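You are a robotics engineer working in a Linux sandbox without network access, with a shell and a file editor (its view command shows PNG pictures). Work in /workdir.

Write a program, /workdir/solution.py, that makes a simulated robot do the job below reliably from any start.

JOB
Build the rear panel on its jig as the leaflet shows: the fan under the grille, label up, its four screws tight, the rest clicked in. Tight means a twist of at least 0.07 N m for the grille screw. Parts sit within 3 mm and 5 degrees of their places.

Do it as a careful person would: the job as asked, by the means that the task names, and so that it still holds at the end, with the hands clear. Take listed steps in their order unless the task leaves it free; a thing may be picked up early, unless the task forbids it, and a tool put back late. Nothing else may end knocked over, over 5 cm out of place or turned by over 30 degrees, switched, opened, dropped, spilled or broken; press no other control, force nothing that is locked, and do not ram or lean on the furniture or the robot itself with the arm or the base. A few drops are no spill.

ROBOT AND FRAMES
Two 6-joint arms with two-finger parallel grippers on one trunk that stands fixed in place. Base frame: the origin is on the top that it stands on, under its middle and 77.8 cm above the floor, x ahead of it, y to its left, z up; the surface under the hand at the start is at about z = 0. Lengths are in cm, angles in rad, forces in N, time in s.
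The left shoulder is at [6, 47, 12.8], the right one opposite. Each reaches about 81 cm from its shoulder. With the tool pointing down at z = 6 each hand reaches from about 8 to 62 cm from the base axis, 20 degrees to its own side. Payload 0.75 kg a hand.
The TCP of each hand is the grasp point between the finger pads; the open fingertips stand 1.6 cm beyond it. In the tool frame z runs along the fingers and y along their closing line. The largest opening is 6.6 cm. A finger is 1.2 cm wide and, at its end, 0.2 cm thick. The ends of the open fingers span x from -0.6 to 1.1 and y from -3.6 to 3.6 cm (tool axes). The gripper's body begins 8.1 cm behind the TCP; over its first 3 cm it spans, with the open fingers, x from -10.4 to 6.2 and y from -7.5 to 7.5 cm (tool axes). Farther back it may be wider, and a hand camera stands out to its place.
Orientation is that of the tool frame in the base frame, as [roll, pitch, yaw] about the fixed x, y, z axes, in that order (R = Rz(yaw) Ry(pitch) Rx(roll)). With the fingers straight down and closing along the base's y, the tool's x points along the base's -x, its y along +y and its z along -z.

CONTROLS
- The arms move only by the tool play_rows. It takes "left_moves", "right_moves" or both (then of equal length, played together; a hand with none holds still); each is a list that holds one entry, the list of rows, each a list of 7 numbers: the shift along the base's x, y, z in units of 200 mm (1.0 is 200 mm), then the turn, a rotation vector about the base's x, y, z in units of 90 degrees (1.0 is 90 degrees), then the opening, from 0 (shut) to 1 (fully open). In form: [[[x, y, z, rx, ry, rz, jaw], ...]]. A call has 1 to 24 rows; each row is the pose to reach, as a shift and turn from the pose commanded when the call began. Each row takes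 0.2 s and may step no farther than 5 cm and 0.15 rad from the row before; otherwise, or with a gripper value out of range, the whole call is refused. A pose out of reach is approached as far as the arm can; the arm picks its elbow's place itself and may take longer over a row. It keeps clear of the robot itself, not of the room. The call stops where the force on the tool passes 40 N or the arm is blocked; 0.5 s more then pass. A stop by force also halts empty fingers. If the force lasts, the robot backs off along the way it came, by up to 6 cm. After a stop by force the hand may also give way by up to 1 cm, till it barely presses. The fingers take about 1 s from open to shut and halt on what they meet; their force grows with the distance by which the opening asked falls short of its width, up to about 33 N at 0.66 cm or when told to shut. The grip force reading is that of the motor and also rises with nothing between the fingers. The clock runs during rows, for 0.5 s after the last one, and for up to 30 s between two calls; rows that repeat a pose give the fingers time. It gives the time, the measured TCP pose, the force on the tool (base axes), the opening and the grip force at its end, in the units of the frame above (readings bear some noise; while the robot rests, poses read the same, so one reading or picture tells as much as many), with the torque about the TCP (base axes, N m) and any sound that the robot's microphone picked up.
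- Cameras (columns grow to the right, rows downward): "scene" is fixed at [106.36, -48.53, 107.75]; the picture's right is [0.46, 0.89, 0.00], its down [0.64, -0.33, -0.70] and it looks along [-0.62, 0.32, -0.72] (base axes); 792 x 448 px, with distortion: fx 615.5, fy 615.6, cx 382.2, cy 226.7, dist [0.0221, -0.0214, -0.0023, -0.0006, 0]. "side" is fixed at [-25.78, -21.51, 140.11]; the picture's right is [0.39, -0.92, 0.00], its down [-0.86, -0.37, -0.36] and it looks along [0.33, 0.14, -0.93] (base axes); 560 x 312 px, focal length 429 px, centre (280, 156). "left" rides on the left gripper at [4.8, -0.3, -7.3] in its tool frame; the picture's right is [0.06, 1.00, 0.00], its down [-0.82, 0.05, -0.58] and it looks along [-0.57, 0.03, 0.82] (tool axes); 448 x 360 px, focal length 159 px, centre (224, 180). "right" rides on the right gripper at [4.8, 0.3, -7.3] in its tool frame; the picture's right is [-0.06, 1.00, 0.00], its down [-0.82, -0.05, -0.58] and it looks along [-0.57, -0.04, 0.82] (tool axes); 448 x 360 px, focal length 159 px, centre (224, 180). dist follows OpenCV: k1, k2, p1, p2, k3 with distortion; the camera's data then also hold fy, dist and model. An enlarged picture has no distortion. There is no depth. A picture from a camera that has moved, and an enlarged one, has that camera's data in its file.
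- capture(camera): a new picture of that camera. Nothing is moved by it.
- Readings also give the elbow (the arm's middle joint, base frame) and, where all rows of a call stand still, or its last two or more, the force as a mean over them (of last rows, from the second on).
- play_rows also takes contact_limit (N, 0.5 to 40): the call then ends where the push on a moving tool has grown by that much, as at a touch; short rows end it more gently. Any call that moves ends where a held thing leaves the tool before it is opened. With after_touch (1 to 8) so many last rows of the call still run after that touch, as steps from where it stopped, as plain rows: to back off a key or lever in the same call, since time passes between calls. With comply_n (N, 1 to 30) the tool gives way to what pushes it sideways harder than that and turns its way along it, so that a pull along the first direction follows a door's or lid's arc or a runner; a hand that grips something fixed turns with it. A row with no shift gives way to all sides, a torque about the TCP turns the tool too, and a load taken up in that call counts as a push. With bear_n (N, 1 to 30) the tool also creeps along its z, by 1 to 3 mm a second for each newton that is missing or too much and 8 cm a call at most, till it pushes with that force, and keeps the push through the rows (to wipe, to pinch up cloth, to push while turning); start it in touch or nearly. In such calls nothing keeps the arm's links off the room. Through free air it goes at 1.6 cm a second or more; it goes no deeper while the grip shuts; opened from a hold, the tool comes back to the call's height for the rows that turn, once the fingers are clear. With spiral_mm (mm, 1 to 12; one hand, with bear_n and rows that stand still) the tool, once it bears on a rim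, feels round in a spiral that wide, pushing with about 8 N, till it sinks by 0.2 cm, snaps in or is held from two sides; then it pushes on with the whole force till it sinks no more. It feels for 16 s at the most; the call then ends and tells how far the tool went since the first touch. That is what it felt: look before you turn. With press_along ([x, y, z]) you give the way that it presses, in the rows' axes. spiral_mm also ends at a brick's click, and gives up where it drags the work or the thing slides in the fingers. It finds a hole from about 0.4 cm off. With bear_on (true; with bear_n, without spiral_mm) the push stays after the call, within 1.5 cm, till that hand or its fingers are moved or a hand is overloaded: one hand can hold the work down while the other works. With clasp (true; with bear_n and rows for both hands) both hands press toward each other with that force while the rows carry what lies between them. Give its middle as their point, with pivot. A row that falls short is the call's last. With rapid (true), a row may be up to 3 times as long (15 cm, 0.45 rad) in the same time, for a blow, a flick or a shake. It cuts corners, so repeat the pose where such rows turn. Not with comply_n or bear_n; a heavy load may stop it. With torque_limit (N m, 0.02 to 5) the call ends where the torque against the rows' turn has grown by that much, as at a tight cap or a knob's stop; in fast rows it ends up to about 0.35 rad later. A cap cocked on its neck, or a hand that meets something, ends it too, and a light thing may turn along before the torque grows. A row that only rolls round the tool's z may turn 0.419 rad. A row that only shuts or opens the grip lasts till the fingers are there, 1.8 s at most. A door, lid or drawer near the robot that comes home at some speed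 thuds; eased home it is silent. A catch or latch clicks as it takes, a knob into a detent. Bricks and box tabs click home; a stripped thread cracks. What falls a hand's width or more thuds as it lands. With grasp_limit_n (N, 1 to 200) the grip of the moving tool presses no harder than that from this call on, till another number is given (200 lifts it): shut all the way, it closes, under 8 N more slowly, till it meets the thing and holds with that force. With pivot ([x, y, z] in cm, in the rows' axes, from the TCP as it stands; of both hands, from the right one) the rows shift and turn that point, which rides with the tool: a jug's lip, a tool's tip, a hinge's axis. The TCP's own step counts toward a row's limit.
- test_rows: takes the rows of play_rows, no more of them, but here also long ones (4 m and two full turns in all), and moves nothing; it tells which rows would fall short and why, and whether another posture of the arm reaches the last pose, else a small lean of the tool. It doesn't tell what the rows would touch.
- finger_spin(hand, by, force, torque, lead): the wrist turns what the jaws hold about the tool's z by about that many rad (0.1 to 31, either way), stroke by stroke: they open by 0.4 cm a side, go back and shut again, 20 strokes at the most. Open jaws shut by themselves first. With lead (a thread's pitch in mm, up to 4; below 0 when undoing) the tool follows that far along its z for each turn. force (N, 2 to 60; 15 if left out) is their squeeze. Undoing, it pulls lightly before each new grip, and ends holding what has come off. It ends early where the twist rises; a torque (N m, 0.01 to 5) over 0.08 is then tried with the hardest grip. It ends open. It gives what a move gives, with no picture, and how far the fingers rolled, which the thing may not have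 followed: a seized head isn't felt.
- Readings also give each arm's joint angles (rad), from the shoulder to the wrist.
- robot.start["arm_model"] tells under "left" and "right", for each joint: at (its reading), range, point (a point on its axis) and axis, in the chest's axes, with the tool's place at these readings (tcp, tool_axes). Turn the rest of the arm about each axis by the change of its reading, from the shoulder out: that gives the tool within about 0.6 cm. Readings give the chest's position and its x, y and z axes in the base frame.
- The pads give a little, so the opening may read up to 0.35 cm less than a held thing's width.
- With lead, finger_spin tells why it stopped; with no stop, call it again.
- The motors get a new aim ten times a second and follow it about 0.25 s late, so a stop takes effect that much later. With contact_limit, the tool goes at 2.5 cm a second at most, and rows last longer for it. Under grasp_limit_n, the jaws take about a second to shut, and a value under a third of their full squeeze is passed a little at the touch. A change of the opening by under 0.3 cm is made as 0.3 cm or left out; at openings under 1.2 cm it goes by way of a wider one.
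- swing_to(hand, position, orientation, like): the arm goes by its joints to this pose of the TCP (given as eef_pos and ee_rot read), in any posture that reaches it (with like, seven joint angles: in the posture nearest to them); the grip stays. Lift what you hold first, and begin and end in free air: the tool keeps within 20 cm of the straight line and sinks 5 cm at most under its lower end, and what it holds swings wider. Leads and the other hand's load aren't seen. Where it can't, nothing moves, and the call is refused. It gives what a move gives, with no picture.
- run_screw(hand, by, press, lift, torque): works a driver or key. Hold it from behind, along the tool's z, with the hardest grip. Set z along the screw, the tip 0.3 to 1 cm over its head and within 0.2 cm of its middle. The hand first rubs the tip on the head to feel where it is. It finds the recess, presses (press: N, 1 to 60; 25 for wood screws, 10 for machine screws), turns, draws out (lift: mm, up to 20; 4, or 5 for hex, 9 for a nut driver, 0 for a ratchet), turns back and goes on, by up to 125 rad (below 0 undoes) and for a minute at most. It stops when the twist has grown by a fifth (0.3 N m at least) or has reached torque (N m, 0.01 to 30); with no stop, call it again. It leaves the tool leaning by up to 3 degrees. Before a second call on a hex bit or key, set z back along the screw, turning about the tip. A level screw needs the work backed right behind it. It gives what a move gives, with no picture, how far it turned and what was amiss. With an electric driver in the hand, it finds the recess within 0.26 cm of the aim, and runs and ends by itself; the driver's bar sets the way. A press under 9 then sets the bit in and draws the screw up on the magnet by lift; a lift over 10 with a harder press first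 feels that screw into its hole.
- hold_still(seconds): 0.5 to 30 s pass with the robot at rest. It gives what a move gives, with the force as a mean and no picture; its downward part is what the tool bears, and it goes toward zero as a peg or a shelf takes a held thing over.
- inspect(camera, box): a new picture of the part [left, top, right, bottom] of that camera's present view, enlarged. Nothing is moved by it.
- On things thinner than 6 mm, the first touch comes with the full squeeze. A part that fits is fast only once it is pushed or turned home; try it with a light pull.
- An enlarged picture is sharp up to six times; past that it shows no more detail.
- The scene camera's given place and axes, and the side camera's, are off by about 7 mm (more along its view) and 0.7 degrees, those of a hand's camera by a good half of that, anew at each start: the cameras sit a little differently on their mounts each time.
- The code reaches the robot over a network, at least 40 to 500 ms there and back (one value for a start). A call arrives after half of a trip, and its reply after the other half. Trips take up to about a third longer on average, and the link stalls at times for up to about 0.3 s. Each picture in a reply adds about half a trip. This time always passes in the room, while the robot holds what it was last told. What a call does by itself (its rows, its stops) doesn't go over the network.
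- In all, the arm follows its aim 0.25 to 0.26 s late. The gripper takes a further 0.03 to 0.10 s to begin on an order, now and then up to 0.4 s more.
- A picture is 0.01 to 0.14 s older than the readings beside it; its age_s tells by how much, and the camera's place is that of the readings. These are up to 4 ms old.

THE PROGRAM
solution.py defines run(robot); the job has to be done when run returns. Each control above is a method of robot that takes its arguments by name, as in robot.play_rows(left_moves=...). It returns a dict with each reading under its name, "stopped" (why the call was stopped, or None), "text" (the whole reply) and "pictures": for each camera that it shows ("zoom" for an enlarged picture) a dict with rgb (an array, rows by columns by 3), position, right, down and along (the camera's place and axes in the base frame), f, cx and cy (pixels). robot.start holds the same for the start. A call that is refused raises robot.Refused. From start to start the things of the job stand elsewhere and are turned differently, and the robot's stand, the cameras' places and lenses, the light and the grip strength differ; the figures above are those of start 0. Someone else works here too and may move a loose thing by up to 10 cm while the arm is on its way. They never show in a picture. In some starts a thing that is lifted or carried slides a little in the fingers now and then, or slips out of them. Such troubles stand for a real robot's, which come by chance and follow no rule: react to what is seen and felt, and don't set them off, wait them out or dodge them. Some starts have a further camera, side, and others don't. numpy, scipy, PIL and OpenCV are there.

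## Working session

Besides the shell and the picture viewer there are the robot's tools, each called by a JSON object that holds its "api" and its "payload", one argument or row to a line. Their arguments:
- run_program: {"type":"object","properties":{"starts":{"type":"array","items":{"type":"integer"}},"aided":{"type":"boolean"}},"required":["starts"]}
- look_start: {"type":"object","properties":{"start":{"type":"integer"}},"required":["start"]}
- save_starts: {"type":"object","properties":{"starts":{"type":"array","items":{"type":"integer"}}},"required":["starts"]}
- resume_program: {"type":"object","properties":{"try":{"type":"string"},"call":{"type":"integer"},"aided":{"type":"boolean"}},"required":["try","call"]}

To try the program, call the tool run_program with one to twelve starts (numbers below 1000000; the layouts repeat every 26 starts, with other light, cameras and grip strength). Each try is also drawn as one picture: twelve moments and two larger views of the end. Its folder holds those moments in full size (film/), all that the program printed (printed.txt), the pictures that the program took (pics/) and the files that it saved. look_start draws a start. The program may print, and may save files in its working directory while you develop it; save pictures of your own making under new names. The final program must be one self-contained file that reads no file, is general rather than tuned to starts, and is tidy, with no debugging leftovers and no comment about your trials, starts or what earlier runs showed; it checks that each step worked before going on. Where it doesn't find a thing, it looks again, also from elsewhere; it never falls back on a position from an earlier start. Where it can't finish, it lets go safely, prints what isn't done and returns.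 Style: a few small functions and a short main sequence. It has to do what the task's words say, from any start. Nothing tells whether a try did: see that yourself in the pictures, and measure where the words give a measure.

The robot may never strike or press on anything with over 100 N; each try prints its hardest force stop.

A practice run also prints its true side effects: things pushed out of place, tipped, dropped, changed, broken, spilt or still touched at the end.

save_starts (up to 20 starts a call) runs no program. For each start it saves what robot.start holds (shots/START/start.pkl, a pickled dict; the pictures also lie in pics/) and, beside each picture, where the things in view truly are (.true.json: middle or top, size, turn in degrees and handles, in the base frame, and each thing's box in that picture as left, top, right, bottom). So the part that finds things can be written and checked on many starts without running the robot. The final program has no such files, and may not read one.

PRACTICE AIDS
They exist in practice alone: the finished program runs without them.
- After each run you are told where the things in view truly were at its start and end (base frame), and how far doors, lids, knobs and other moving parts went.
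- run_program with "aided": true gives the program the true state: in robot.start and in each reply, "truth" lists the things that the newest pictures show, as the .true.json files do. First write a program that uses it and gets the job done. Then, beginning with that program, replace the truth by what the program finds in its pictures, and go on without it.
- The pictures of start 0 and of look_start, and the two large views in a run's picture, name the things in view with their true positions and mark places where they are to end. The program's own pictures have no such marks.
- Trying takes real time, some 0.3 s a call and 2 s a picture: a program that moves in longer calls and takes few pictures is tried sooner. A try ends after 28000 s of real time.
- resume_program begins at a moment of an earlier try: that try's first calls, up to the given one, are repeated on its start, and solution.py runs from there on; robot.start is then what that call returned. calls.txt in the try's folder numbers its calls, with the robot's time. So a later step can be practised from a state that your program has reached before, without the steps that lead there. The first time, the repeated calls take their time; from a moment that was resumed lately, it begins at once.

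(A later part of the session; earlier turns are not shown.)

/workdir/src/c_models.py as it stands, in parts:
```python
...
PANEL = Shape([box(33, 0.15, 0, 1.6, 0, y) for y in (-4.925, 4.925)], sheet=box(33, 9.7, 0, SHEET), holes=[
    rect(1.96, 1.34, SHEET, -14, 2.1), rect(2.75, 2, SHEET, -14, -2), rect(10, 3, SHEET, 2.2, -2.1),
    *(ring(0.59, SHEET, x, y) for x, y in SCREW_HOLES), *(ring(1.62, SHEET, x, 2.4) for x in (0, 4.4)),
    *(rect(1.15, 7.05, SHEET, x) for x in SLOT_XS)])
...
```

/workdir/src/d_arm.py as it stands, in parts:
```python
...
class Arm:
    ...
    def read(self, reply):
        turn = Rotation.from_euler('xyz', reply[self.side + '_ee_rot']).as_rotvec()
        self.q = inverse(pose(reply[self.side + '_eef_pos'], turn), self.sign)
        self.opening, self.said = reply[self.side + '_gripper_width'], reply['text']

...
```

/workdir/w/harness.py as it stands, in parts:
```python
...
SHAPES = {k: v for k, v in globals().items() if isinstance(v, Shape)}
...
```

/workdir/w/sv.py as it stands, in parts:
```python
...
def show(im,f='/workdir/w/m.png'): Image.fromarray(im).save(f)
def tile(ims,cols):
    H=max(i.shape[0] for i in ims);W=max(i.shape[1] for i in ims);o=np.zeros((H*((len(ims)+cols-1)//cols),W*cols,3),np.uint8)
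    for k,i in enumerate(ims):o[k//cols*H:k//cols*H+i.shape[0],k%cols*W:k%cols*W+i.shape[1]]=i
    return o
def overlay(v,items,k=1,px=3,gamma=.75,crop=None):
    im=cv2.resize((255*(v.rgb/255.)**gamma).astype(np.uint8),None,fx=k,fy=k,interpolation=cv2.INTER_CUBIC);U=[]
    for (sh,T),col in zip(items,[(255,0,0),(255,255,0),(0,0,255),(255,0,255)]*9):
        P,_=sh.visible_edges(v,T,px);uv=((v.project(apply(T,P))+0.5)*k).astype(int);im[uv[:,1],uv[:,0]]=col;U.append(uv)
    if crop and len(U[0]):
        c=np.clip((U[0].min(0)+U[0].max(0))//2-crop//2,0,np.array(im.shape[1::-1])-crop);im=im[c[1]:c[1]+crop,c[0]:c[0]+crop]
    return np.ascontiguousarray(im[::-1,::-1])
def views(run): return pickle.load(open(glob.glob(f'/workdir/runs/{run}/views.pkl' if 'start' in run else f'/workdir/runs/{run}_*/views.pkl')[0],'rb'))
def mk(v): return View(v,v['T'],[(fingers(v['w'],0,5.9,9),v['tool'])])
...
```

```bash
cd /workdir; cat src/j_handle.py src/k_job.py; cat w/harness.py w/trace.py exp/p4.py exp/s2.py w/lg.sh build.sh
```

```text
# ---------------------------------------------------------------- picking up and setting down

IN_HAND = np.array([0.15, 0.08, 0.1, 0.04, 0.1, 0.04])         # how far a part may shift as it is pinched
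CLOSE_BY = (0.1, 0.1, 0.03, 0.005, 0.005, 0.005)               # how far the calibration may be off


def watch(arm, part, margin=1.5):
    """An enlarged view of the part, with what may stand in front of it."""
    view = arm.look(part.middle(), 2 * part.shape.radius + margin)
    view.blockers += [(thing.shape, thing.T) for thing in arm.things if thing is not part
                      and thing.shape.distance(apply(inv(thing.T), part.middle())) < part.shape.radius + 5]
    return view


def locate(arm, part):
    """Measures afresh where a loose part lies."""
    view = watch(arm, part, 3)
    if part.kind is SCREWS:
        free = open_pixels(view, [thing for thing in arm.things if thing is not part], 5)
        near = [patch for patch in patches(view, free) if (patch & outline_of(view, SCREWS, part.T)).any()]
        sure, T, _ = identify(view, max(near, key=np.sum), free, [SCREWS], arm.things) if near else (0, None, None)
    else:
        fit = seek(view, part.shape, part.T, ON_BENCH)
        sure, T = fit.share, fit.T
    if sure < 0.55:
        raise Lost(part)
    part.T = min(T @ part.kind.twins, key=lambda twin: norm(between(twin, part.T)[3:]))


def gauge(arm):
    """Measures how the load sits in the fingers."""
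    part, tool = arm.load, arm.tool()
    view, axes = watch(arm, part), tool @ pose(TIP - 0.5 * Z)
    for spread in (IN_HAND, 3 * IN_HAND):
        T = seek(view, part.shape, part.T, spread, axes).T
        line = apply(T, part.shape.middle) - view.T[:3, 3]
        fit = max((Fit(view, part.shape, part.T, spread, (3, 2, 2), axes, pose(share * line) @ T)
                   for share in np.linspace(-0.04, 0.04, 7)), key=lambda fit: fit.snug)
        if fit.share > 0.4:
            part.T, arm.held = fit.T, inv(tool) @ fit.T
            return
    raise Trouble('the %s sits askew in the fingers' % part.kind.name)


def back_off(arm):
    arm.slide(arm.tool() @ pose(-HOVER * Z), learn=False)


def pick(part, arm, grip, width):
    arm.jaw = gape(width)
    arm.travel(part.T @ grip @ pose(-HOVER * Z))
    locate(arm, part)
    hold = part.T @ grip
    lowest = apply(hold, fingers(arm.jaw, 0, 1).points)[:, 2].min()
    hold = raised(hold, max(apply(part.T, part.shape.points)[:, 2].min() + 0.05 - lowest, 0))
    arm.settle(hold @ pose(-1.5 * Z), 0.1)
    arm.slide(hold, 0.2, learn=False)
    arm.settle(hold, 0.08)
    arm.grip(0)
    if not max(width - 1, SHUT) < arm.opening < width + 0.3:
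        arm.grip(gape(width))
        back_off(arm)
        raise Lost(part)
    arm.load, arm.held, arm.pinch = part, inv(arm.tool()) @ part.T, width
    arm.slide(raised(arm.tool(), HOVER))


def hold_at(arm, T, tolerance):
    arm.settle(T @ inv(arm.held), tolerance, arm.held[:3, 3])


def let_go(arm):
    arm.load = None
    arm.grip(gape(arm.pinch))
    back_off(arm)


def set_down(arm, T):
    part = arm.load
    arm.travel(raised(T, HOVER) @ inv(arm.held))
    hold_at(arm, raised(T, 0.5), 0.15)
    arm.slide(T @ inv(arm.held), 0.2, learn=False)
    let_go(arm)
    locate(arm, part)


def handiest(arm, places):
    """Of these poses and their twins, the one in which the load is best put down as it is held."""
    costs, twins = hold_costs(arm, arm.load, places, inv(arm.held)[None], np.array([arm.pinch]))
    if not np.isfinite(costs).any():
        raise Trouble('the %s cannot be put down as it is held' % arm.load.kind.name)
    best = (costs[:, 0] + 0.03 * norm(places[:, :3, 3] - arm.load.T[:3, 3], axis=1)).argmin()
    return places[best] @ arm.load.kind.twins[twins[best, 0]]


def put_aside(arm):
    set_down(arm, handiest(arm, stages(arm.load, arm.things)))


def move(arms, part, seat, direct, doubt):
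    """Moves the part to a spot from which its seat is easier to get to; with direct, into the seat if it can."""
    planned = plan(arms, part, seat, direct, doubt)
    if not planned:
        arm, grip, width = makeshift(arms, part)
        pick(part, arm, grip, width)
        return put_aside(arm)
    arm, grip, part.T, target, final = planned
    pick(part, arm, part.kind.grips[grip], part.kind.widths[grip])
    gauge(arm)
    return fit_in(arm, seat) if final else set_down(arm, target)


# ---------------------------------------------------------------- fitting

def sighted(arm, seat, size):
    """The seat as this arm's camera sees it from where it is, going by the panel or the jig round it."""
    base = [thing for thing in arm.things if thing.shape is JIG or thing.shape is PANEL and thing.home][-1]
    view = arm.look(seat[:3, 3], size)
    view.blockers += [(thing.shape, thing.T) for thing in arm.things if isinstance(thing, Part) and thing is not base
                      and (thing is arm.load or thing.home and thing.kind is not FANS)]
    fit = seek(view, base.shape, base.T, CLOSE_BY, pose(seat[:3, 3]))
    return fit.T @ inv(base.T) @ seat if fit.share > 0.4 else seat


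def height(arm, seat):
    """How far the load's foot is above the seat."""
    return (arm.tool() @ arm.held)[2, 3] - seat[2, 3]


def lay_in(arm, seat):
    hold_at(arm, raised(seat, arm.load.kind.entry + 0.4), 0.08)
    arm.slide(raised(seat, -0.1) @ inv(arm.held), 0.15, learn=False)
    return height(arm, seat) < 0.35


def click_in(arm, seat):
    hold_at(arm, raised(seat, arm.load.kind.entry + 0.25), 0.05)
    arm.play([inverse(arm.aim, arm.sign)] * 3, bear_n=25, spiral_mm=4, press_along=[0, 0, -1])
    return 'snap' in arm.said or height(arm, seat) < 0.2


def stand_in(arm, seat):
    """Lowers a screw into its hole by the shoulder alone, so that it keeps its course."""
    mouth = arm.joints(raised(seat, SCREWS.entry) @ inv(arm.held))
    arm.settle(arm.tool(arm.dipped(mouth, -0.35)), 0.04, arm.held[:3, 3], 0.3)
    arm.follow([arm.dipped(arm.q, height(arm, seat))], learn=False)
    for _ in range(2):
        if height(arm, seat) > 0.12:
            aim = inverse(arm.aim, arm.sign)
            arm.play(np.linspace(aim, arm.dipped(aim, 0.4), 4))
    gauge(arm)
    return height(arm, seat) < 0.25 and arm.load.T[2, 2] > 0.98


def check_seat(arm, part, seat):
    """Looks whether a part that was let go sits in its seat."""
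    part.T = seat
    view = watch(arm, part)
    view.blockers += [(COVER, panel.T) for panel in parts(arm.things, PANELS) if panel.home]
    fit = seek(view, part.shape, seat, (0.06, 0.06, 0.2, 0.03, 0.03, 0.02))
    miss = norm(apply(fit.T, part.shape.points) - apply(seat, part.shape.points), axis=1).max()
    dlog('seated?', part.kind.name, fit.share, miss, deg(between(seat, fit.T)))
    if fit.share < 0.55:
        raise Lost(part)
    if miss > 0.35:
        part.T = fit.T
        raise Trouble('the %s does not sit right' % part.kind.name)


def fit_in(arm, seat):
    """Puts the load into its seat and lets go. After a miss it also aims nearer and farther."""
    part, kind = arm.load, arm.load.kind
    enter = {FANS: lay_in, PANELS: lay_in, SCREWS: stand_in}.get(kind, click_in)
    seat = handiest(arm, seat[None])
    arm.travel(raised(seat, kind.entry + 2) @ inv(arm.held))
    for aside in (0, 0, -0.12, 0.12, 0, -0.24, 0.24):
        gauge(arm)
        hold_at(arm, raised(seat, kind.entry + 0.8), 0.15)
        gauge(arm)
        aim = sighted(arm, seat, 2 * part.shape.radius + 6)
        ahead = spin(Z, heading(seat[:3, 3] - arm.camera(arm.q, arm.errors)[:3, 3]))[:3, 0]
        if enter(arm, pose(aside * ahead) @ aim):
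            let_go(arm)
            check_seat(arm, part, aim)
            part.T, part.home = seat, True
            return
        arm.slide(raised(arm.tool(), kind.entry + 0.8 - height(arm, seat)), learn=False)
    raise Trouble('the %s does not go in' % kind.name)


# ---------------------------------------------------------------- tightening

SWEEP, TWIST, SLACK = 2.7, 0.1, 1.7                  # of a stroke either way; N m to stop at; opening between strokes


def roll(arm, angle, step, **options):
    """Turns the last joint alone to that angle; higher is clockwise from above. False if it was stopped."""
    aims = np.tile(inverse(arm.aim, arm.sign), (2, 1))
    aims[1, 5] = arm.sign * angle
    return arm.play(np.linspace(*aims, 2 + int(np.ptp(aims[:, 5]) / step))[1:], **options)


def over_screw(arm, seat, angle):
    """The upright hand round a screw, its finger ends on the sheet and its last joint at that angle."""
    T = pose(seat[:3, 3] + (SCREWS.entry - 0.05) * Z) @ DOWN @ pose(-TIP[2] * Z)
    return T @ pose(turn=(angle - arm.sign * arm.joints(T)[5]) * Z)


def tighten(arms, screw):
    """Turns a screw in with the fingers, stroke by stroke, till it has twice resisted the twist."""
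    arm = max(arms, key=lambda arm: arm.gaps(arm.joints(over_screw(arm, screw.T, 0))[None], SLACK, 0, arm.things)[0])
    arm.jaw = SLACK
    arm.travel(raised(over_screw(arm, screw.T, -SWEEP), 2))
    hold, stops = over_screw(arm, sighted(arm, screw.T, 7), -SWEEP), 0
    arm.settle(raised(hold, 0.8), point=TIP * Z)
    for _ in range(14):
        arm.settle(hold, 0.06, TIP * Z)
        arm.grip(0)
        gripped = arm.opening > 0.6
        stopped = gripped and not roll(arm, SWEEP, 0.1 if stops else 0.3, torque_limit=TWIST)
        dlog('stroke', gripped, stopped, arm.opening, arm.q[5] * arm.sign, arm.said[-200:] if stopped else '')
        stops = stops + 1 if stopped else 0
        arm.grip(SLACK)
        if stops == 2 or not gripped:
            break
        roll(arm, -SWEEP, 0.4)
    back_off(arm)
    return stops == 2


# ---------------------------------------------------------------- the job

TRIES = 8


def loose(things, kind):
    return [part for part in parts(things, kind) if not part.home]


def persist(arms, step, *args):
    """Repeats a step till it says it is done. After a mishap it frees the hands and finds what was lost."""
    things, lost, doubt = arms[0].things, None, 0
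    for _ in range(3 * TRIES):
        try:
            for arm in arms:
                if arm.load:
                    put_aside(arm)
            if lost:
                search(arms, things, lost.middle(), [lost.kind])
            lost = None
            if step(arms, doubt, *args):
                return
        except Trouble as trouble:
            print('Trying again:', trouble)
            doubt += 1
            if isinstance(trouble, Lost):
                lost = trouble.part
                things.remove(lost)
            if doubt == TRIES:
                break
    raise Trouble('gave up')


def clear_jig(arms, doubt, mounted):
    """Moves a part that lies where the panel will be."""
    lying = [part for kind in KINDS for part in loose(arms[0].things, kind) if ground(arms[0].things, part.middle())]
    if lying:
        part = lying[doubt % len(lying)]
        move(arms, part, mounted @ part.kind.seats[0], False, doubt)
    return not lying


def install(arms, doubt, kind, seat):
    """Moves a part of this kind toward the seat, and into it if it can."""
    things = arms[0].things
    if not loose(things, kind):
        search(arms, things, seat[:3, 3], [kind])
    choice = sorted(loose(things, kind), key=lambda part: norm(part.middle() - seat[:3, 3]))
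    if not choice:
        raise Trouble('no %s is to be found' % kind.name)
    part = choice[doubt // 2 % len(choice)]
    move(arms, part, seat, True, doubt)
    return part.home


# ================================================================ DEV HARNESS (not in the final file)
import pickle, time, os, traceback
from PIL import Image
np.set_printoptions(precision=2, suppress=True, linewidth=200)
DEV = dict(n=0, calls=0, log=open('dev.txt', 'w'), truth={}, views=[], fits=[], replies=[], t0=time.time())
def dlog(*a): print('[%d]' % DEV['calls'], *a, file=DEV['log'], flush=True)
def say(*a): print('[%d]' % DEV['calls'], *a); dlog(*a)
def extra(text): return ' | '.join(t for t in text.split('\n') if not t.startswith(('left_', 'right_', 'chest', 'time', 'pictures')) and 'joints allow' not in t and 'stops so far' not in t and 'of its own' not in t and t)
class Spy:
    def __init__(s, robot): s.r = robot; s.start = robot.start; s.Refused = robot.Refused; s.take(robot.start)
    def take(s, r):
        if r.get('truth') is not None: DEV['truth'] = r['truth']; note_truth()
        if 'left_ft_force' in r: DEV['force'] = {k: r[k + '_ft_force'] for k in ('left', 'right')}
    def __getattr__(s, name):
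        def call(**k):
            DEV['calls'] += 1
            r = getattr(s.r, name)(**k); s.take(r); DEV['last'] = r
            if name not in ('capture', 'inspect', 'test_rows'):
                DEV['replies'].append(dict({k: v for k, v in r.items() if k not in ('pictures', 'text', 'truth')}, call=DEV['calls']))
                side = k.get('hand') or ('left' if 'left_moves' in k else 'right')
                dlog(name, side, {a: (len(b[0]) if a.endswith('moves') else np.round(b, 2).tolist() if not isinstance(b, str) else b) for a, b in k.items()}, 't', r.get('time'), r[side + '_eef_pos'], 'F', r[side + '_ft_force'], 'w', r[side + '_gripper_width'], r[side + '_grasp_force'], r['stopped'] or '', extra(r['text']))
            elif name == 'test_rows': dlog(name, extra(r['text']))
            return r
        return call
def draw(view, items, tag, k=1):
    im = cv2.resize((255 * (view.rgb / 255.) ** .75).astype(np.uint8), None, fx=k, fy=k)
    for (sh, T), col in zip(items, [(255, 0, 0), (255, 255, 0), (0, 255, 255)] * 20):
        P, _ = sh.visible_edges(view, T, 3); uv = ((view.project(apply(T, P)) + .5) * k).astype(int); im[uv[:, 1], uv[:, 0]] = col
    im = np.ascontiguousarray(im[::-1, ::-1]); cv2.putText(im, '%d %s' % (DEV['calls'], tag), (2, 12), 0, .45, (255, 255, 0), 1)
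    os.makedirs('dbg', exist_ok=True); DEV['n'] += 1
    Image.fromarray(im).save('dbg/%04d_%03d_%s.jpg' % (DEV['calls'], DEV['n'] % 1000, tag.split()[0]), quality=92)
def shape_name(sh): return next((k.lower() for k, v in globals().items() if v is sh and k.isupper()), 'x')
_seek = seek
def seek(view, shape, guess, *a, **k):
    f = _seek(view, shape, guess, *a, **k); d = between(guess, f.T); d[3:] *= 57.3
    dlog('fit', shape_name(shape), 'share %.2f' % f.share, 'moved', d, 'at', f.T[:3, 3])
    if DEV.get('quiet'): return f
    DEV['fits'].append(dict(view=len(DEV['views']) - 1, shape=shape_name(shape), guess=guess, args=a, T=f.T, share=f.share, blockers=[(shape_name(s), T) for s, T in view.blockers]))
    draw(view, [(shape, f.T)], '%s %.2f' % (shape_name(shape), f.share))
    return f
_look = Arm.look
def _look2(s, *a, **k):
    v = _look(s, *a, **k)
    DEV['views'].append(dict(call=DEV['calls'], side=s.side, rgb=v.rgb, f=v.f, cx=v.centre[0] + .5, cy=v.centre[1] + .5, T=v.T, tool=s.tool(), w=s.opening, q=s.q, pic=camera_pose(list(DEV['last']['pictures'].values())[0]), tag=DEV.get('tag'), truth=DEV['truth']))
    return v
Arm.look = _look2
BY_NAME = {k.name: k for k in KINDS}
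SHAPES = {k: v for k, v in globals().items() if isinstance(v, Shape)}
def save(tag, arms, things, **more):
    st = dict(call=DEV['calls'], more=more, arms=[{k: (things.index(v) if k == 'load' and v else v) for k, v in vars(a).items() if k not in ('robot', 'things', 'other')} for a in arms],
              things=[{**vars(t), 'kind': t.kind.name, 'shape': None} if isinstance(t, Part) else {**vars(t), 'shape': next((k for k, v in SHAPES.items() if v is t.shape), t.shape.solids)} for t in things])
    pickle.dump(st, open('ck_%s.pkl' % tag, 'wb')); dlog('checkpoint', tag, DEV['calls'])
def restore(robot, run, tag):
    import glob
    st = pickle.load(open(glob.glob('/workdir/runs/%s/ck_%s.pkl' % (run if 'start' in run else run + '_*', tag))[0], 'rb')); DEV['calls'] = st['call']; things = []; arms = []
    for d in st['things']:
        t = Part(BY_NAME[d['kind']], None) if 'kind' in d else Thing(SHAPES[d['shape']] if isinstance(d['shape'], str) else Shape(d['shape']), None)
        vars(t).update({k: v for k, v in d.items() if k not in ('kind', 'shape') and not (k == 'cover' and 'kind' in d)}); things.append(t)
    things[:3] = robot_things()
    for d in st['arms']:
        a = Arm.__new__(Arm); vars(a).update(d, robot=robot, things=things); a.load = None if d['load'] is None else things[d['load']]; arms.append(a)
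    arms[0].other, arms[1].other = arms[::-1]
    DEV['more'] = st['more']
    return arms, things, next(t for t in things if t.shape is JIG)
NAMES = {'exhaust fan': 'fan', 'rear panel': 'panel', 'grille screw': 'screw', 'power inlet': 'inlet', 'snap-in rocker': 'rocker', 'grommet': 'grommet', 'port blank': 'port blank', 'slot blank': 'slot blank'}
def true_part(t):
    k = BY_NAME[NAMES[t['name']]]; R = spin(Z, t['yaw'] + 90 * (k is SLOT_BLANKS)) @ spin(X if k is ROCKERS else Y, t['tilt'])
    return Part(k, pose(t['centre']) @ R @ pose(-k.shape.middle))
def truth(name): return [(t['centre'], t['yaw'], t['tilt']) for t in DEV['truth'] if name in t['name'] and 'yaw' in t]
def snap(arm, tag, point=None, size=8):
    v = arm.look(apply(arm.tool(), TIP) if point is None else point, size); draw(v, [], tag); return v
def deg(d): return np.r_[d[:3], np.degrees(d[3:])]
def run(robot):
    try: experiment(Spy(robot))
    except Exception: print(traceback.format_exc()[-1200:])
    finally:
        pickle.dump(DEV['views'], open('views.pkl', 'wb')); pickle.dump(DEV['replies'], open('replies.pkl', 'wb')); pickle.dump(DEV['fits'], open('fits.pkl', 'wb')); print('real %.0f s, %d calls' % (time.time() - DEV['t0'], DEV['calls']))
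def relocate(part, off=(.68, .15, 0)):
    ts = [true_part(t) for t in DEV['truth'] if NAMES.get(t['name']) == part.kind.name and 'yaw' in t]
    part.T = pose(off) @ min(ts, key=lambda t: norm(t.T[:3, 3] - part.T[:3, 3])).T
def force(arm): return DEV['force'][arm.side]
_follow = Arm.follow
def _follow2(s, path, *a, **k):
    q0 = s.q; r = _follow(s, path, *a, **k); m = lambda v: (np.array(v) * 1000).round().astype(int).tolist()
    dlog('   follow want', m(path[-1] - q0), 'miss', m(path[-1] - s.q), 'aim-q', m(inverse(s.aim, s.sign) - s.q), 'tip miss', (between(s.tool() @ pose(TIP), s.tool(path[-1]) @ pose(TIP))[:3]).round(2))
    return r
Arm.follow = _follow2
def nearest_twin(part, T): return min(T @ part.kind.twins, key=lambda t: norm(between(t, part.T)[3:]))
def said(r): return extra(r['text'])
def of(things, k): return [t for t in things if getattr(t, 'kind', None) is k]

_identify = identify
def identify(view, patch, free, kinds, things):
    DEV['quiet'] = True; r = _identify(view, patch, free, kinds, things); DEV['quiet'] = False
    dlog('identify', '%.2f' % r[0], r[2] and (r[2].name, apply(r[1], r[2].shape.middle), r[1][:3, 2]), 'area', patch.sum())
    if r[2] or patch.sum() > 400:
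        v = View(dict(rgb=view.rgb.copy(), f=view.f, cx=view.centre[0] + .5, cy=view.centre[1] + .5), view.T, view.blockers)
        v.rgb[(cv2.dilate(patch, np.ones((3, 3))) - patch) > 0] = (0, 255, 255)
        draw(v, [(r[2].shape, r[1])] if r[2] else [], 'id %s %.2f' % (r[2] and r[2].name, r[0]))
    return r
def note_truth():
    for t in DEV['truth']:
        if t['name'] in NAMES and 'yaw' in t: DEV.setdefault('all', {})[t['name'], tuple(np.round(t['centre']))] = t
def compare(things):
    ts = [true_part(t) for t in DEV.get('all', {}).values()]; ps = [t for t in things if isinstance(t, Part)]; out = []
    pairs = [(p, min([t for t in ts if t.kind is p.kind] or [p], key=lambda t: norm(t.middle() - p.middle()))) for p in ps]
    off = np.median([p.middle() - t.middle() for p, t in pairs], 0)
    for p, t in pairs:
        d = norm(p.middle() - t.middle() - off); a = min(np.degrees(norm(between(p.T @ w, t.T)[3:])) for w in p.kind.twins)
        if p.kind is SCREWS: a = min(np.degrees(np.arccos(np.clip(p.T[:3, 2] @ (spin(Z, f) @ t.T)[:3, 2], -1, 1))) for f in (0, 90, 180, 270))
        if p.kind is ROCKERS: a = min(a, np.degrees(norm(between(p.T, t.T @ spin(X, -164))[3:])))
        if d > .35 or a > 12: out.append('%s at %s off %.2f cm %.0f deg' % (p.kind.name, p.middle().round(1), d, a))
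    return off, out

# ---- dev tracing of the handling
def true_near(part):
    ts = [t for t in DEV['truth'] if NAMES.get(t['name']) == part.kind.name and 'yaw' in t]
    t = min(ts, key=lambda t: norm(t['centre'] - part.middle()), default=None)
    return t and (t['centre'], t['yaw'], t['tilt'])
_plan = plan
def plan(arms, part, goal, direct, doubt):
    t0 = time.process_time(); r = _plan(arms, part, goal, direct, doubt)
    if not r: dlog('PLAN none', part.kind.name, part.middle()); DEV.pop('grip', 0); return r
    arm, g, a, b, final = r; G = part.kind.grips[g]
    lean = lambda T: np.degrees(np.arccos(-(T @ G)[2, 2]))
    dlog('PLAN', part.kind.name, arm.side, 'from', part.middle().round(1), 'to', b[:3, 3].round(1), 'z %.2f' % b[2, 2], 'final', final, 'lean %.0f %.0f' % (lean(a), lean(b)), 'w', part.kind.widths[g], '%.1f s' % (time.process_time() - t0)); DEV['grip'] = G
    return r
_gauge = gauge
def gauge(arm):
    h = arm.held; _gauge(arm); d = deg(between(arm.tool() @ h, arm.tool() @ arm.held))
    dlog('GAUGE', arm.load.kind.name, 'change', d, 'vs nominal', deg(between(inv(DEV['grip']), arm.held)) if 'grip' in DEV else '', 'w', arm.opening, 'depth %.2f' % apply(inv(arm.camera(arm.q, arm.errors)), arm.load.middle())[2])
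_fit_in = fit_in
def fit_in(arm, seat):
    part = arm.load; _fit_in(arm, seat); dlog('FITTED', part.kind.name, part.middle(), true_near(part))
def wrap(name):
    f = globals()[name]
    def g(arm, seat):
        r = f(arm, seat); dlog('ENTER', name, r, deg(between(seat, arm.tool() @ arm.held)), said(DEV['last'])); return r
    globals()[name] = g
for n in ('lay_in', 'click_in', 'stand_in'): wrap(n)
_print = print
def print(*a, **k):
    if k.get('file') is None and not str(a[0]).startswith('['): dlog('PRINT', *a)
    _print(*a, **k)
def steps_of(jig):
    mounted = raised(jig.T, PANEL_LEVEL); out = [('clear', clear_jig, mounted)]
    for kind in KINDS:
        out += [('%s%d' % (kind.name[:2], i), install, kind, mounted @ s) for i, s in enumerate(kind.seats)]
        if kind is SCREWS: out += [('t%d' % i, None, i) for i in range(4)]
    return out
def go(arms, things, jig, first, last='sl3'):
    S = steps_of(jig); names = [s[0] for s in S]
    for name, f, *args in S[names.index(first):names.index(last) + 1]:
        dlog('STEP', name)
        if f: persist(arms, f, *args)
        else:
            screw = [s for s in parts(things, SCREWS)][args[0]]; ok = tighten(arms, screw); dlog('TIGHT', ok, true_near(screw))
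            if not ok: print('not tight', args[0])
        save(name, arms, things)
def experiment(robot):
    arms, things, jig = restore(robot, '059_start0', 'sc2')
    for a in arms: a.grip(0); say('empty', a.opening); a.grip(2)
    go(arms, things, jig, 'sc3')
def true_near(part):
    ts = [t for t in DEV['truth'] if NAMES.get(t['name']) == part.kind.name and 'yaw' in t]
    t = min(ts, key=lambda t: norm(t['centre'] - part.middle()), default=None)
    return t and (t['centre'], t['yaw'], t['tilt'])
def experiment(robot):
    unknown = unknown_things(); things = robot_things() + unknown
    arms = [Arm(robot, side, things) for side in ('left', 'right')]; wake(arms)
    DEV['tag'] = 'cal'; jig = calibrate(arms, things); save('cal', arms, things)
    DEV['tag'] = 'survey'; survey(arms, things, jig, unknown)
    for a in arms: park(a)
    save('s', arms, things)
    say('missing', [k.name for k in missing(things)], compare(things), [(shape_name(t.shape)[:4], t.T[:2, 3].round(1), round(heading(t.T[:3, 0]))) for t in things[3:] if not isinstance(t, Part)])
#!/bin/bash
# lg.sh RUN [pattern] [lo] [hi]: key lines of a run's log
grep -E "${2:-STEP|PLAN|GAUGE|ENTER|FITTED|PRINT|seated|TIGHT|stroke|identify}" /workdir/runs/$1*/dev.txt | awk -F'[][]' -v lo=${3:-0} -v hi=${4:-99999} '$2>=lo && $2<=hi' | sed 's/array//g; s/  */ /g; s/\[ /[/g; s/ \]/]/g' | cut -c1-${W:-200}
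#!/bin/bash
# build.sh [experiment.py]: with an experiment adds the dev harness; without makes the final file
cd /workdir
if [ -n "$1" ]; then cat src/[a-z]_*.py w/harness.py w/trace.py $1 > solution.py; else cat src/[a-z]_*.py > solution.py; fi
python -m py_compile solution.py && wc -l solution.py
```

```bash
cd /workdir; W=260 w/lg.sh 060 . 712 800 | grep -v "follow want" | tail -50; W=220 w/lg.sh 060 . 772 790 | grep "follow want"
```

```text
[745] play_rows left {'left_moves': 3} t 1432.5 [28.48, 9.22, 5.4] F [1.2, -3.2, -0.2] w 1.67 0.0 
[746] play_rows left {'left_moves': 14} t 1436.2 [28.51, 9.24, 5.42] F [1.5, -3.3, -1.2] w 1.67 0.0 
[747] play_rows left {'left_moves': 3} t 1437.6 [28.51, 9.24, 5.43] F [1.4, -1.0, -0.3] w 1.67 0.0 
[748] play_rows left {'left_moves': 3} t 1439.1 [28.44, 9.09, 5.45] F [3.1, -5.7, 0.0] w 1.67 0.1 
[749] play_rows left {'left_moves': 3} t 1440.5 [28.5, 9.17, 5.42] F [3.5, -5.9, 0.2] w 1.67 0.0 
[750] play_rows left {'left_moves': 3} t 1442.0 [28.45, 9.28, 5.43] F [1.8, -0.4, 0.8] w 0.78 32.7 
[751] play_rows left {'left_moves': 19, 'torque_limit': 0.1} t 1447.6 [28.43, 9.18, 5.45] F [0.1, -0.5, -0.4] w 0.78 33.3 
[751] stroke True False 0.78 2.691091285618099 
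[752] play_rows left {'left_moves': 3} t 1449.1 [28.44, 9.2, 5.44] F [3.2, -5.8, 0.9] w 1.67 0.0 
[753] play_rows left {'left_moves': 14} t 1452.7 [28.48, 9.26, 5.5] F [0.7, -0.2, -0.5] w 1.67 0.1 
[754] play_rows left {'left_moves': 3} t 1454.2 [28.46, 9.17, 5.39] F [-4.8, 6.5, 0.0] w 1.67 0.1 
[755] play_rows left {'left_moves': 3} t 1455.6 [28.48, 9.17, 5.39] F [1.9, -4.4, 3.1] w 0.78 33.1 
[756] play_rows left {'left_moves': 19, 'torque_limit': 0.1} t 1463.5 [28.49, 9.19, 5.4] F [0.8, -2.3, 0.3] w 0.78 33.1 
[756] stroke True False 0.78 2.6862524670814607 
[757] play_rows left {'left_moves': 3} t 1465.4 [28.49, 9.21, 5.41] F [2.4, -2.8, 0.1] w 1.67 0.1 
[758] play_rows left {'left_moves': 14} t 1469.1 [28.51, 9.22, 5.44] F [-2.8, 4.0, -2.3] w 1.67 0.1 
[759] play_rows left {'left_moves': 3} t 1470.5 [28.53, 9.22, 5.48] F [-0.6, 2.2, -1.1] w 1.67 0.1 
[760] play_rows left {'left_moves': 3} t 1472.0 [28.54, 9.2, 5.39] F [3.3, -5.5, 1.0] w 1.67 0.0 
[761] play_rows left {'left_moves': 3} t 1473.5 [28.53, 9.2, 5.39] F [-0.6, 1.5, -1.7] w 1.67 0.0 
[762] play_rows left {'left_moves': 3} t 1474.9 [28.35, 9.1, 5.42] F [-0.1, 0.0, -0.5] w 1.67 0.0 
[763] play_rows left {'left_moves': 3} t 1476.4 [28.5, 9.19, 5.44] F [0.5, -1.4, -1.7] w 1.67 0.1 
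[764] play_rows left {'left_moves': 3} t 1477.8 [28.51, 9.19, 5.44] F [3.0, -5.4, 1.0] w 0.78 33.0 
[765] play_rows left {'left_moves': 19, 'torque_limit': 0.1} t 1482.5 [28.49, 9.2, 5.41] F [2.3, -3.9, 0.1] w 0.78 33.5 
[765] stroke True False 0.78 2.690628769076594 
[766] play_rows left {'left_moves': 3} t 1484.0 [28.49, 9.2, 5.41] F [2.4, -4.1, -0.3] w 1.67 0.0 
[767] play_rows left {'left_moves': 14} t 1487.7 [28.53, 9.2, 5.43] F [2.0, -3.5, -0.7] w 1.67 0.0 
[768] play_rows left {'left_moves': 3} t 1489.1 [28.51, 9.19, 5.44] F [1.7, -3.4, 0.4] w 0.78 33.1 
[769] play_rows left {'left_moves': 18, 'torque_limit': 0.1} t 1493.5 [28.49, 9.19, 5.43] F [-0.6, 2.7, 0.9] w 0.78 33.0 
[769] stroke True False 0.78 2.684902174682671 
[770] play_rows left {'left_moves': 3} t 1495.0 [28.5, 9.18, 5.47] F [2.2, -4.5, 0.1] w 1.77 0.1 
[771] play_rows left {'left_moves': 14} t 1498.6 [28.52, 9.2, 5.48] F [4.1, -4.4, 0.9] w 1.77 0.1 
[772] play_rows left {'left_moves': 3} t 1500.1 [28.47, 9.16, 5.47] F [-1.1, 1.2, 1.3] w 1.77 0.0 
[773] play_rows left {'left_moves': 3} t 1501.6 [28.48, 9.15, 5.44] F [0.9, -1.3, 2.6] w 1.77 0.0 
[774] play_rows left {'left_moves': 3} t 1503.0 [28.5, 9.17, 5.44] F [2.7, -5.9, 2.3] w 0.78 33.2 
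[775] play_rows left {'left_moves': 19, 'torque_limit': 0.1} t 1507.6 [28.21, 9.43, 5.47] F [-3.9, 5.2, 0.3] w 0.61 33.2 stopped in row 10 (left hand): the torque grew by the amount asked; the commanded pose is now the measured one stopped in row 10 (left hand
[775] stroke True True 0.61 -0.24998230057821272 ition: [0.02, 0.01, 12.8]
[776] play_rows left {'left_moves': 3} t 1509.0 [28.3, 9.25, 5.63] F [-0.5, 0.9, -4.8] w 1.71 0.0 
[777] play_rows left {'left_moves': 7} t 1511.3 [28.42, 9.19, 6.64] F [-3.6, 5.9, -2.5] w 1.71 0.1 
[778] play_rows left {'left_moves': 3} t 1512.9 [28.57, 9.21, 6.05] F [-3.9, 6.6, 1.3] w 1.71 0.1 
[779] play_rows left {'left_moves': 3} t 1514.3 [28.71, 9.04, 6.23] F [4.2, -8.0, -1.1] w 1.71 0.1 
[780] play_rows left {'left_moves': 3} t 1515.8 [28.67, 9.02, 6.25] F [4.1, -7.7, -1.9] w 1.71 0.1 
[781] play_rows left {'left_moves': 3} t 1517.3 [28.65, 8.98, 6.15] F [4.8, -9.3, -1.0] w 1.71 0.1 
[782] play_rows left {'left_moves': 3} t 1518.7 [28.55, 9.04, 6.0] F [4.5, -8.5, -1.2] w 1.71 0.1 
[783] play_rows left {'left_moves': 3} t 1520.2 [28.54, 9.04, 6.02] F [1.9, -4.9, -1.9] w 1.71 0.1 
[784] play_rows left {'left_moves': 3} t 1521.6 [28.57, 9.06, 6.04] F [2.4, -3.9, -1.9] w 1.71 0.1 
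[785] play_rows left {'left_moves': 3} t 1523.1 [28.51, 9.01, 6.05] F [4.8, -7.0, -0.9] w 1.71 0.0 
[786] play_rows left {'left_moves': 3} t 1524.5 [28.72, 9.11, 6.15] F [4.8, -7.9, -1.1] w 1.71 0.0 
[787] play_rows left {'left_moves': 3} t 1526.0 [28.34, 8.94, 5.98] F [1.4, -1.4, 2.9] w 1.71 0.1 
[787] PRINT Traceback (most recent call last):
[787] PRINT real 359 s, 787 calls
[772] follow want [0, 1, 0, 2, 0, 12] miss [0, 2, -1, -1, 2, 3] aim-q [-1, -5, -5, 1, 1, 8] tip miss [0.01 0.03 -0.05]
[773] follow want [0, 1, 0, 0, 0, 2] miss [0, 0, 0, 0, 1, 2] aim-q [-1, -6, -4, 0, 0, 9] tip miss [-0.01 0.02 -0.03]
[778] follow want [-10, 5, 35, 21, -61, -11] miss [-6, -10, 38, 18, -57, -20] aim-q [-9, -15, 39, 19, -62, -20] tip miss [-0.08 -0.09 -0.61]
[779] follow want [-6, -10, 38, 18, -57, -20] miss [-2, -5, 37, 11, -47, -15] aim-q [-8, -48, 45, 19, -58, -21] tip miss [-0.22 0.1 -0.8]
[780] follow want [-2, -5, 37, 11, -47, -15] miss [-2, -4, 37, 10, -47, -16] aim-q [-9, -49, 51, 23, -64, -30] tip miss [-0.18 0.12 -0.82]
[781] follow want [-2, -4, 37, 10, -47, -16] miss [-1, -3, 32, 6, -38, -7] aim-q [-10, -50, 53, 23, -63, -27] tip miss [-0.16 0.17 -0.72]
[782] follow want [-1, -3, 32, 6, -38, -7] miss [-2, -3, 25, 4, -33, -7] aim-q [-11, -51, 51, 24, -62, -30] tip miss [-0.06 0.11 -0.57]
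[783] follow want [-2, -3, 25, 4, -33, -7] miss [-1, -2, 25, 1, -33, -3] aim-q [-11, -52, 51, 23, -62, -29] tip miss [-0.04 0.11 -0.59]
[784] follow want [-1, -2, 25, 1, -33, -3] miss [0, -2, 26, 1, -34, -2] aim-q [-10, -53, 52, 24, -63, -30] tip miss [-0.07 0.09 -0.61]
[785] follow want [0, -2, 26, 1, -34, -2] miss [-1, -2, 25, -1, -33, 1] aim-q [-6, -53, 51, 22, -62, -27] tip miss [-0.01 0.14 -0.62]
[786] follow want [-1, -2, 25, -1, -33, 1] miss [1, 2, 24, 7, -31, -17] aim-q [-9, -51, 50, 12, -60, -18] tip miss [-0.24 0.04 -0.73]
[787] follow want [1, 2, 24, 7, -31, -17] miss [-5, 0, 20, -1, -27, -5] aim-q [-6, -13, 46, 23, -56, -33] tip miss [0.16 0.22 -0.56]
```

```bash
cd /workdir; cat w/sv.py; cat w/dbg.py; cat w/t13.py; nproc; W=170 w/lg.sh 060 "fit panel|ENTER|PLAN|FITTED" | head -40
```

```text
import os,json,glob,sys;os.chdir('/tmp')
exec(open('/workdir/solution.py').read())
seek=_seek;np.set_printoptions(precision=2,suppress=True,linewidth=200)
def show(im,f='/workdir/w/m.png'): Image.fromarray(im).save(f)
def tile(ims,cols):
    H=max(i.shape[0] for i in ims);W=max(i.shape[1] for i in ims);o=np.zeros((H*((len(ims)+cols-1)//cols),W*cols,3),np.uint8)
    for k,i in enumerate(ims):o[k//cols*H:k//cols*H+i.shape[0],k%cols*W:k%cols*W+i.shape[1]]=i
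    return o
def overlay(v,items,k=1,px=3,gamma=.75,crop=None):
    im=cv2.resize((255*(v.rgb/255.)**gamma).astype(np.uint8),None,fx=k,fy=k,interpolation=cv2.INTER_CUBIC);U=[]
    for (sh,T),col in zip(items,[(255,0,0),(255,255,0),(0,0,255),(255,0,255)]*9):
        P,_=sh.visible_edges(v,T,px);uv=((v.project(apply(T,P))+0.5)*k).astype(int);im[uv[:,1],uv[:,0]]=col;U.append(uv)
    if crop and len(U[0]):
        c=np.clip((U[0].min(0)+U[0].max(0))//2-crop//2,0,np.array(im.shape[1::-1])-crop);im=im[c[1]:c[1]+crop,c[0]:c[0]+crop]
    return np.ascontiguousarray(im[::-1,::-1])
def views(run): return pickle.load(open(glob.glob(f'/workdir/runs/{run}/views.pkl' if 'start' in run else f'/workdir/runs/{run}_*/views.pkl')[0],'rb'))
def mk(v): return View(v,v['T'],[(fingers(v['w'],0,5.9,9),v['tool'])])
def plot(series,title='',W=260,H=200,ylim=None):
    im=np.full((H,W,3),255,np.uint8);xs=np.concatenate([s[0] for s in series]);ys=np.concatenate([s[1] for s in series])
    x0,x1=xs.min(),xs.max();y0,y1=ylim or (ys.min(),ys.max());X=lambda x:int(5+(x-x0)/(x1-x0+1e-9)*(W-10));Y=lambda y:int(H-5-(y-y0)/(y1-y0+1e-9)*(H-20))
    st=next(s for s in (.01,.02,.05,.1,.2,.5,1,2,5,10,20,50,100,1000) if (y1-y0)/s<8)
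    for y in np.arange(np.ceil(y0/st)*st,y1,st): cv2.line(im,(0,Y(y)),(W,Y(y)),(200,200,200));cv2.putText(im,'%g'%round(y,3),(0,Y(y)),0,.35,(0,0,0))
    if x0<0<x1: cv2.line(im,(X(0),0),(X(0),H),(200,200,200))
    for x,y,c in series:
        for a,b in zip(x,y): cv2.circle(im,(X(a),Y(b)),1,dict(k=(0,0,0),b=(0,0,255),r=(255,0,0),g=(0,160,0))[c],-1)
    cv2.putText(im,title,(40,10),0,.4,(0,0,0));return im
import sys,glob; sys.path.insert(0,'/workdir/w')
from PIL import Image
import numpy as np, cv2
run,cols=sys.argv[1],int(sys.argv[2]); k=float(sys.argv[3]); pat=sys.argv[4] if len(sys.argv)>4 else ''
lo,hi=(int(sys.argv[5]),int(sys.argv[6])) if len(sys.argv)>6 else (0,1e9)
import re
F=[f for f in sorted(glob.glob(f'/workdir/runs/{run}_*/dbg/*.jpg')) if re.search(pat,f.split('/')[-1]) and lo<=int(f.split('/')[-1][:4])<=hi]
ims=[cv2.resize(np.array(Image.open(f)),None,fx=k,fy=k,interpolation=cv2.INTER_AREA) for f in F[:48]]
H=max(i.shape[0] for i in ims);W=max(i.shape[1] for i in ims);o=np.zeros((H*((len(ims)+cols-1)//cols),W*cols,3),np.uint8)
for j,i in enumerate(ims):o[j//cols*H:j//cols*H+i.shape[0],j%cols*W:j%cols*W+i.shape[1]]=i
Image.fromarray(o).save('/workdir/w/m.png');print(len(F))
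exec(open('/workdir/w/sv.py').read())
def jac(q,sign):
    T=forward(q+1e-4*np.eye(7,6,-1),sign)[0]; return np.array([between(T[0],t) for t in T[1:]]).T/1e-4*np.repeat([.01,1],3)[:,None]
ims=[]
for s,side in ((4,'left'),(14,'right')):
    L=pickle.load(open(f'/workdir/runs/032_start{s}/log.pkl','rb')); sign=1 if side=='right' else -1
    D=[d for d in L if d['side']==side]
    tau=np.array([jac(d['q'],sign).T@np.r_[d['F'],d['M']] for d in D]); sl=np.array([d['aims'][-1]-d['q'] for d in D])*1e3
    for j in range(6): ims.append(plot([(sl[:,j],tau[:,j],'b')],f'{side} tau{j+1} vs slack'))
    for j in range(6): ims.append(plot([(np.arange(len(D)),sl[:,j],'b')],f'{side} slack{j+1} by call'))
    # residual of a backlash model, autocorrelation
    mv=np.array([d['q']-d['q0'] for d in D])*1e3
    for j in range(6):
        ok=abs(mv[:,j])>3; A=np.c_[np.ones(len(D)),np.sign(mv[:,j])]; c=np.linalg.lstsq(A[ok],sl[ok,j],rcond=None)[0]; r=(sl[:,j]-A@c)[ok]
        print(side,j+1,c,'sd %.1f'%r.std(),'step sd %.1f'%(np.diff(r).std()/1.41),'lag2 %.1f'%((r[2:]-r[:-2]).std()/1.41))
show(tile(ims,6))
2
[487] PLAN none screw [37.01 -18.82 0.4]
[504] PLAN screw right from [39.9 -16.1 0.4] to [10.6 -7.7 0.2] z 0.26 final False lean 3 3 w 0.85 2.5 s
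[518] PLAN screw right from [10. -8. 0.4] to [24. 3.6 3.2] z 1.00 final True lean 39 36 w 0.85 2.0 s
[543] fit panel share 0.68 moved [0.1 0.12 -0.04 -0.18 0.04 0.16] at [26.59 -1.76 3.46]
[548] ENTER stand_in False [-0.01 0.19 0.55 0.53 0.38 -0.2] 6.00 times; it has an f, cx and cy of its own
[555] fit panel share 0.69 moved [0.07 0.1 -0.04 -0.23 0.08 0.24] at [26.55 -1.79 3.46]
[561] ENTER stand_in False [0.02 0.02 0.38 -0.53 0.63 0.] 6.00 times; it has an f, cx and cy of its own
[568] fit panel share 0.69 moved [0.12 0.15 -0.03 -0.22 0.11 0.18] at [26.6 -1.73 3.47]
[582] ENTER stand_in False [0.07 0.06 0.49 -4.61 -2.57 -0.14] 6.00 times; it has an f, cx and cy of its own
[587] fit panel share 0.68 moved [0.06 0.09 -0.07 -0.02 -0.11 0.15] at [26.54 -1.8 3.43]
[593] ENTER stand_in False [-0.02 0.16 0.55 0.06 0.9 -0.31] 6.00 times; it has an f, cx and cy of its own
[598] fit panel share 0.66 moved [0.11 0.02 -0.08 0.14 0.05 0.09] at [26.59 -1.87 3.42]
[612] ENTER stand_in False [-0.03 0.09 0.38 0.29 0.57 -0.04] 6.00 times; it has an f, cx and cy of its own
[616] fit panel share 0.66 moved [0.08 -0.01 -0.1 -0.06 -0.06 0.14] at [26.57 -1.89 3.4]
[624] ENTER stand_in False [-0.04 0.22 0.56 -3.62 -2.67 -0.23] 6.00 times; it has an f, cx and cy of its own
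[629] fit panel share 0.57 moved [0.06 0.06 -0.04 0.14 0.1 0.16] at [26.54 -1.83 3.46]
[636] ENTER stand_in False [0.05 0.12 0.48 0.88 1.37 -0.16] 6.00 times; it has an f, cx and cy of its own
[652] PLAN screw left from [12. 0.1 0.4] to [40. 7.3 0.2] z 0.26 final False lean 9 9 w 0.85 1.9 s
[670] PLAN screw left from [40. 8. 0.4] to [24. 3.6 3.2] z 1.00 final True lean 45 30 w 0.85 1.9 s
[685] fit panel share 0.77 moved [0.08 -0.01 -0.03 -0.05 -0.02 0.03] at [26.56 -1.89 3.47]
[697] ENTER stand_in False [0.01 -0.07 0.38 3.68 3.75 -0.45] 5.97 times; it has an f, cx and cy of its own
[703] fit panel share 0.78 moved [0.05 -0.04 -0.03 -0.2 0.3 0.12] at [26.53 -1.92 3.47]
[709] ENTER stand_in True [-0.03 0.01 -0.07 0.08 -0.44 0.18] 5.97 times; it has an f, cx and cy of its own
[712] FITTED screw [23.98 3.61 3.85] ([23.3, 3.5, 3.8], 155.0, 0)
[714] fit panel share 0.73 moved [-0. -0. -0.02 0.03 -0.22 -0.13] at [26.48 -1.89 3.48]
```

```bash
cd /workdir; cat > w/t14.py <<'E'
exec(open('/workdir/w/sv.py').read())
run=sys.argv[1]; calls=[int(c) for c in sys.argv[2:]]
V=views(run); F=pickle.load(open(glob.glob(f'/workdir/runs/{run}_*/fits.pkl')[0],'rb'))
ims=[]
for f in F:
    v=V[f['view']]
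    if f['shape']=='panel' and v['call'] in calls:
        w=mk(v); w.blockers+= [(SHAPES[n.upper()],T) for n,T in f['blockers'][1:] if n!='x']
        ims.append(overlay(w,[(PANEL,f['T'])],2,3))
show(tile(ims,2))
E
python w/t14.py 060 543 555 685 703
```

```text
(no output)
```

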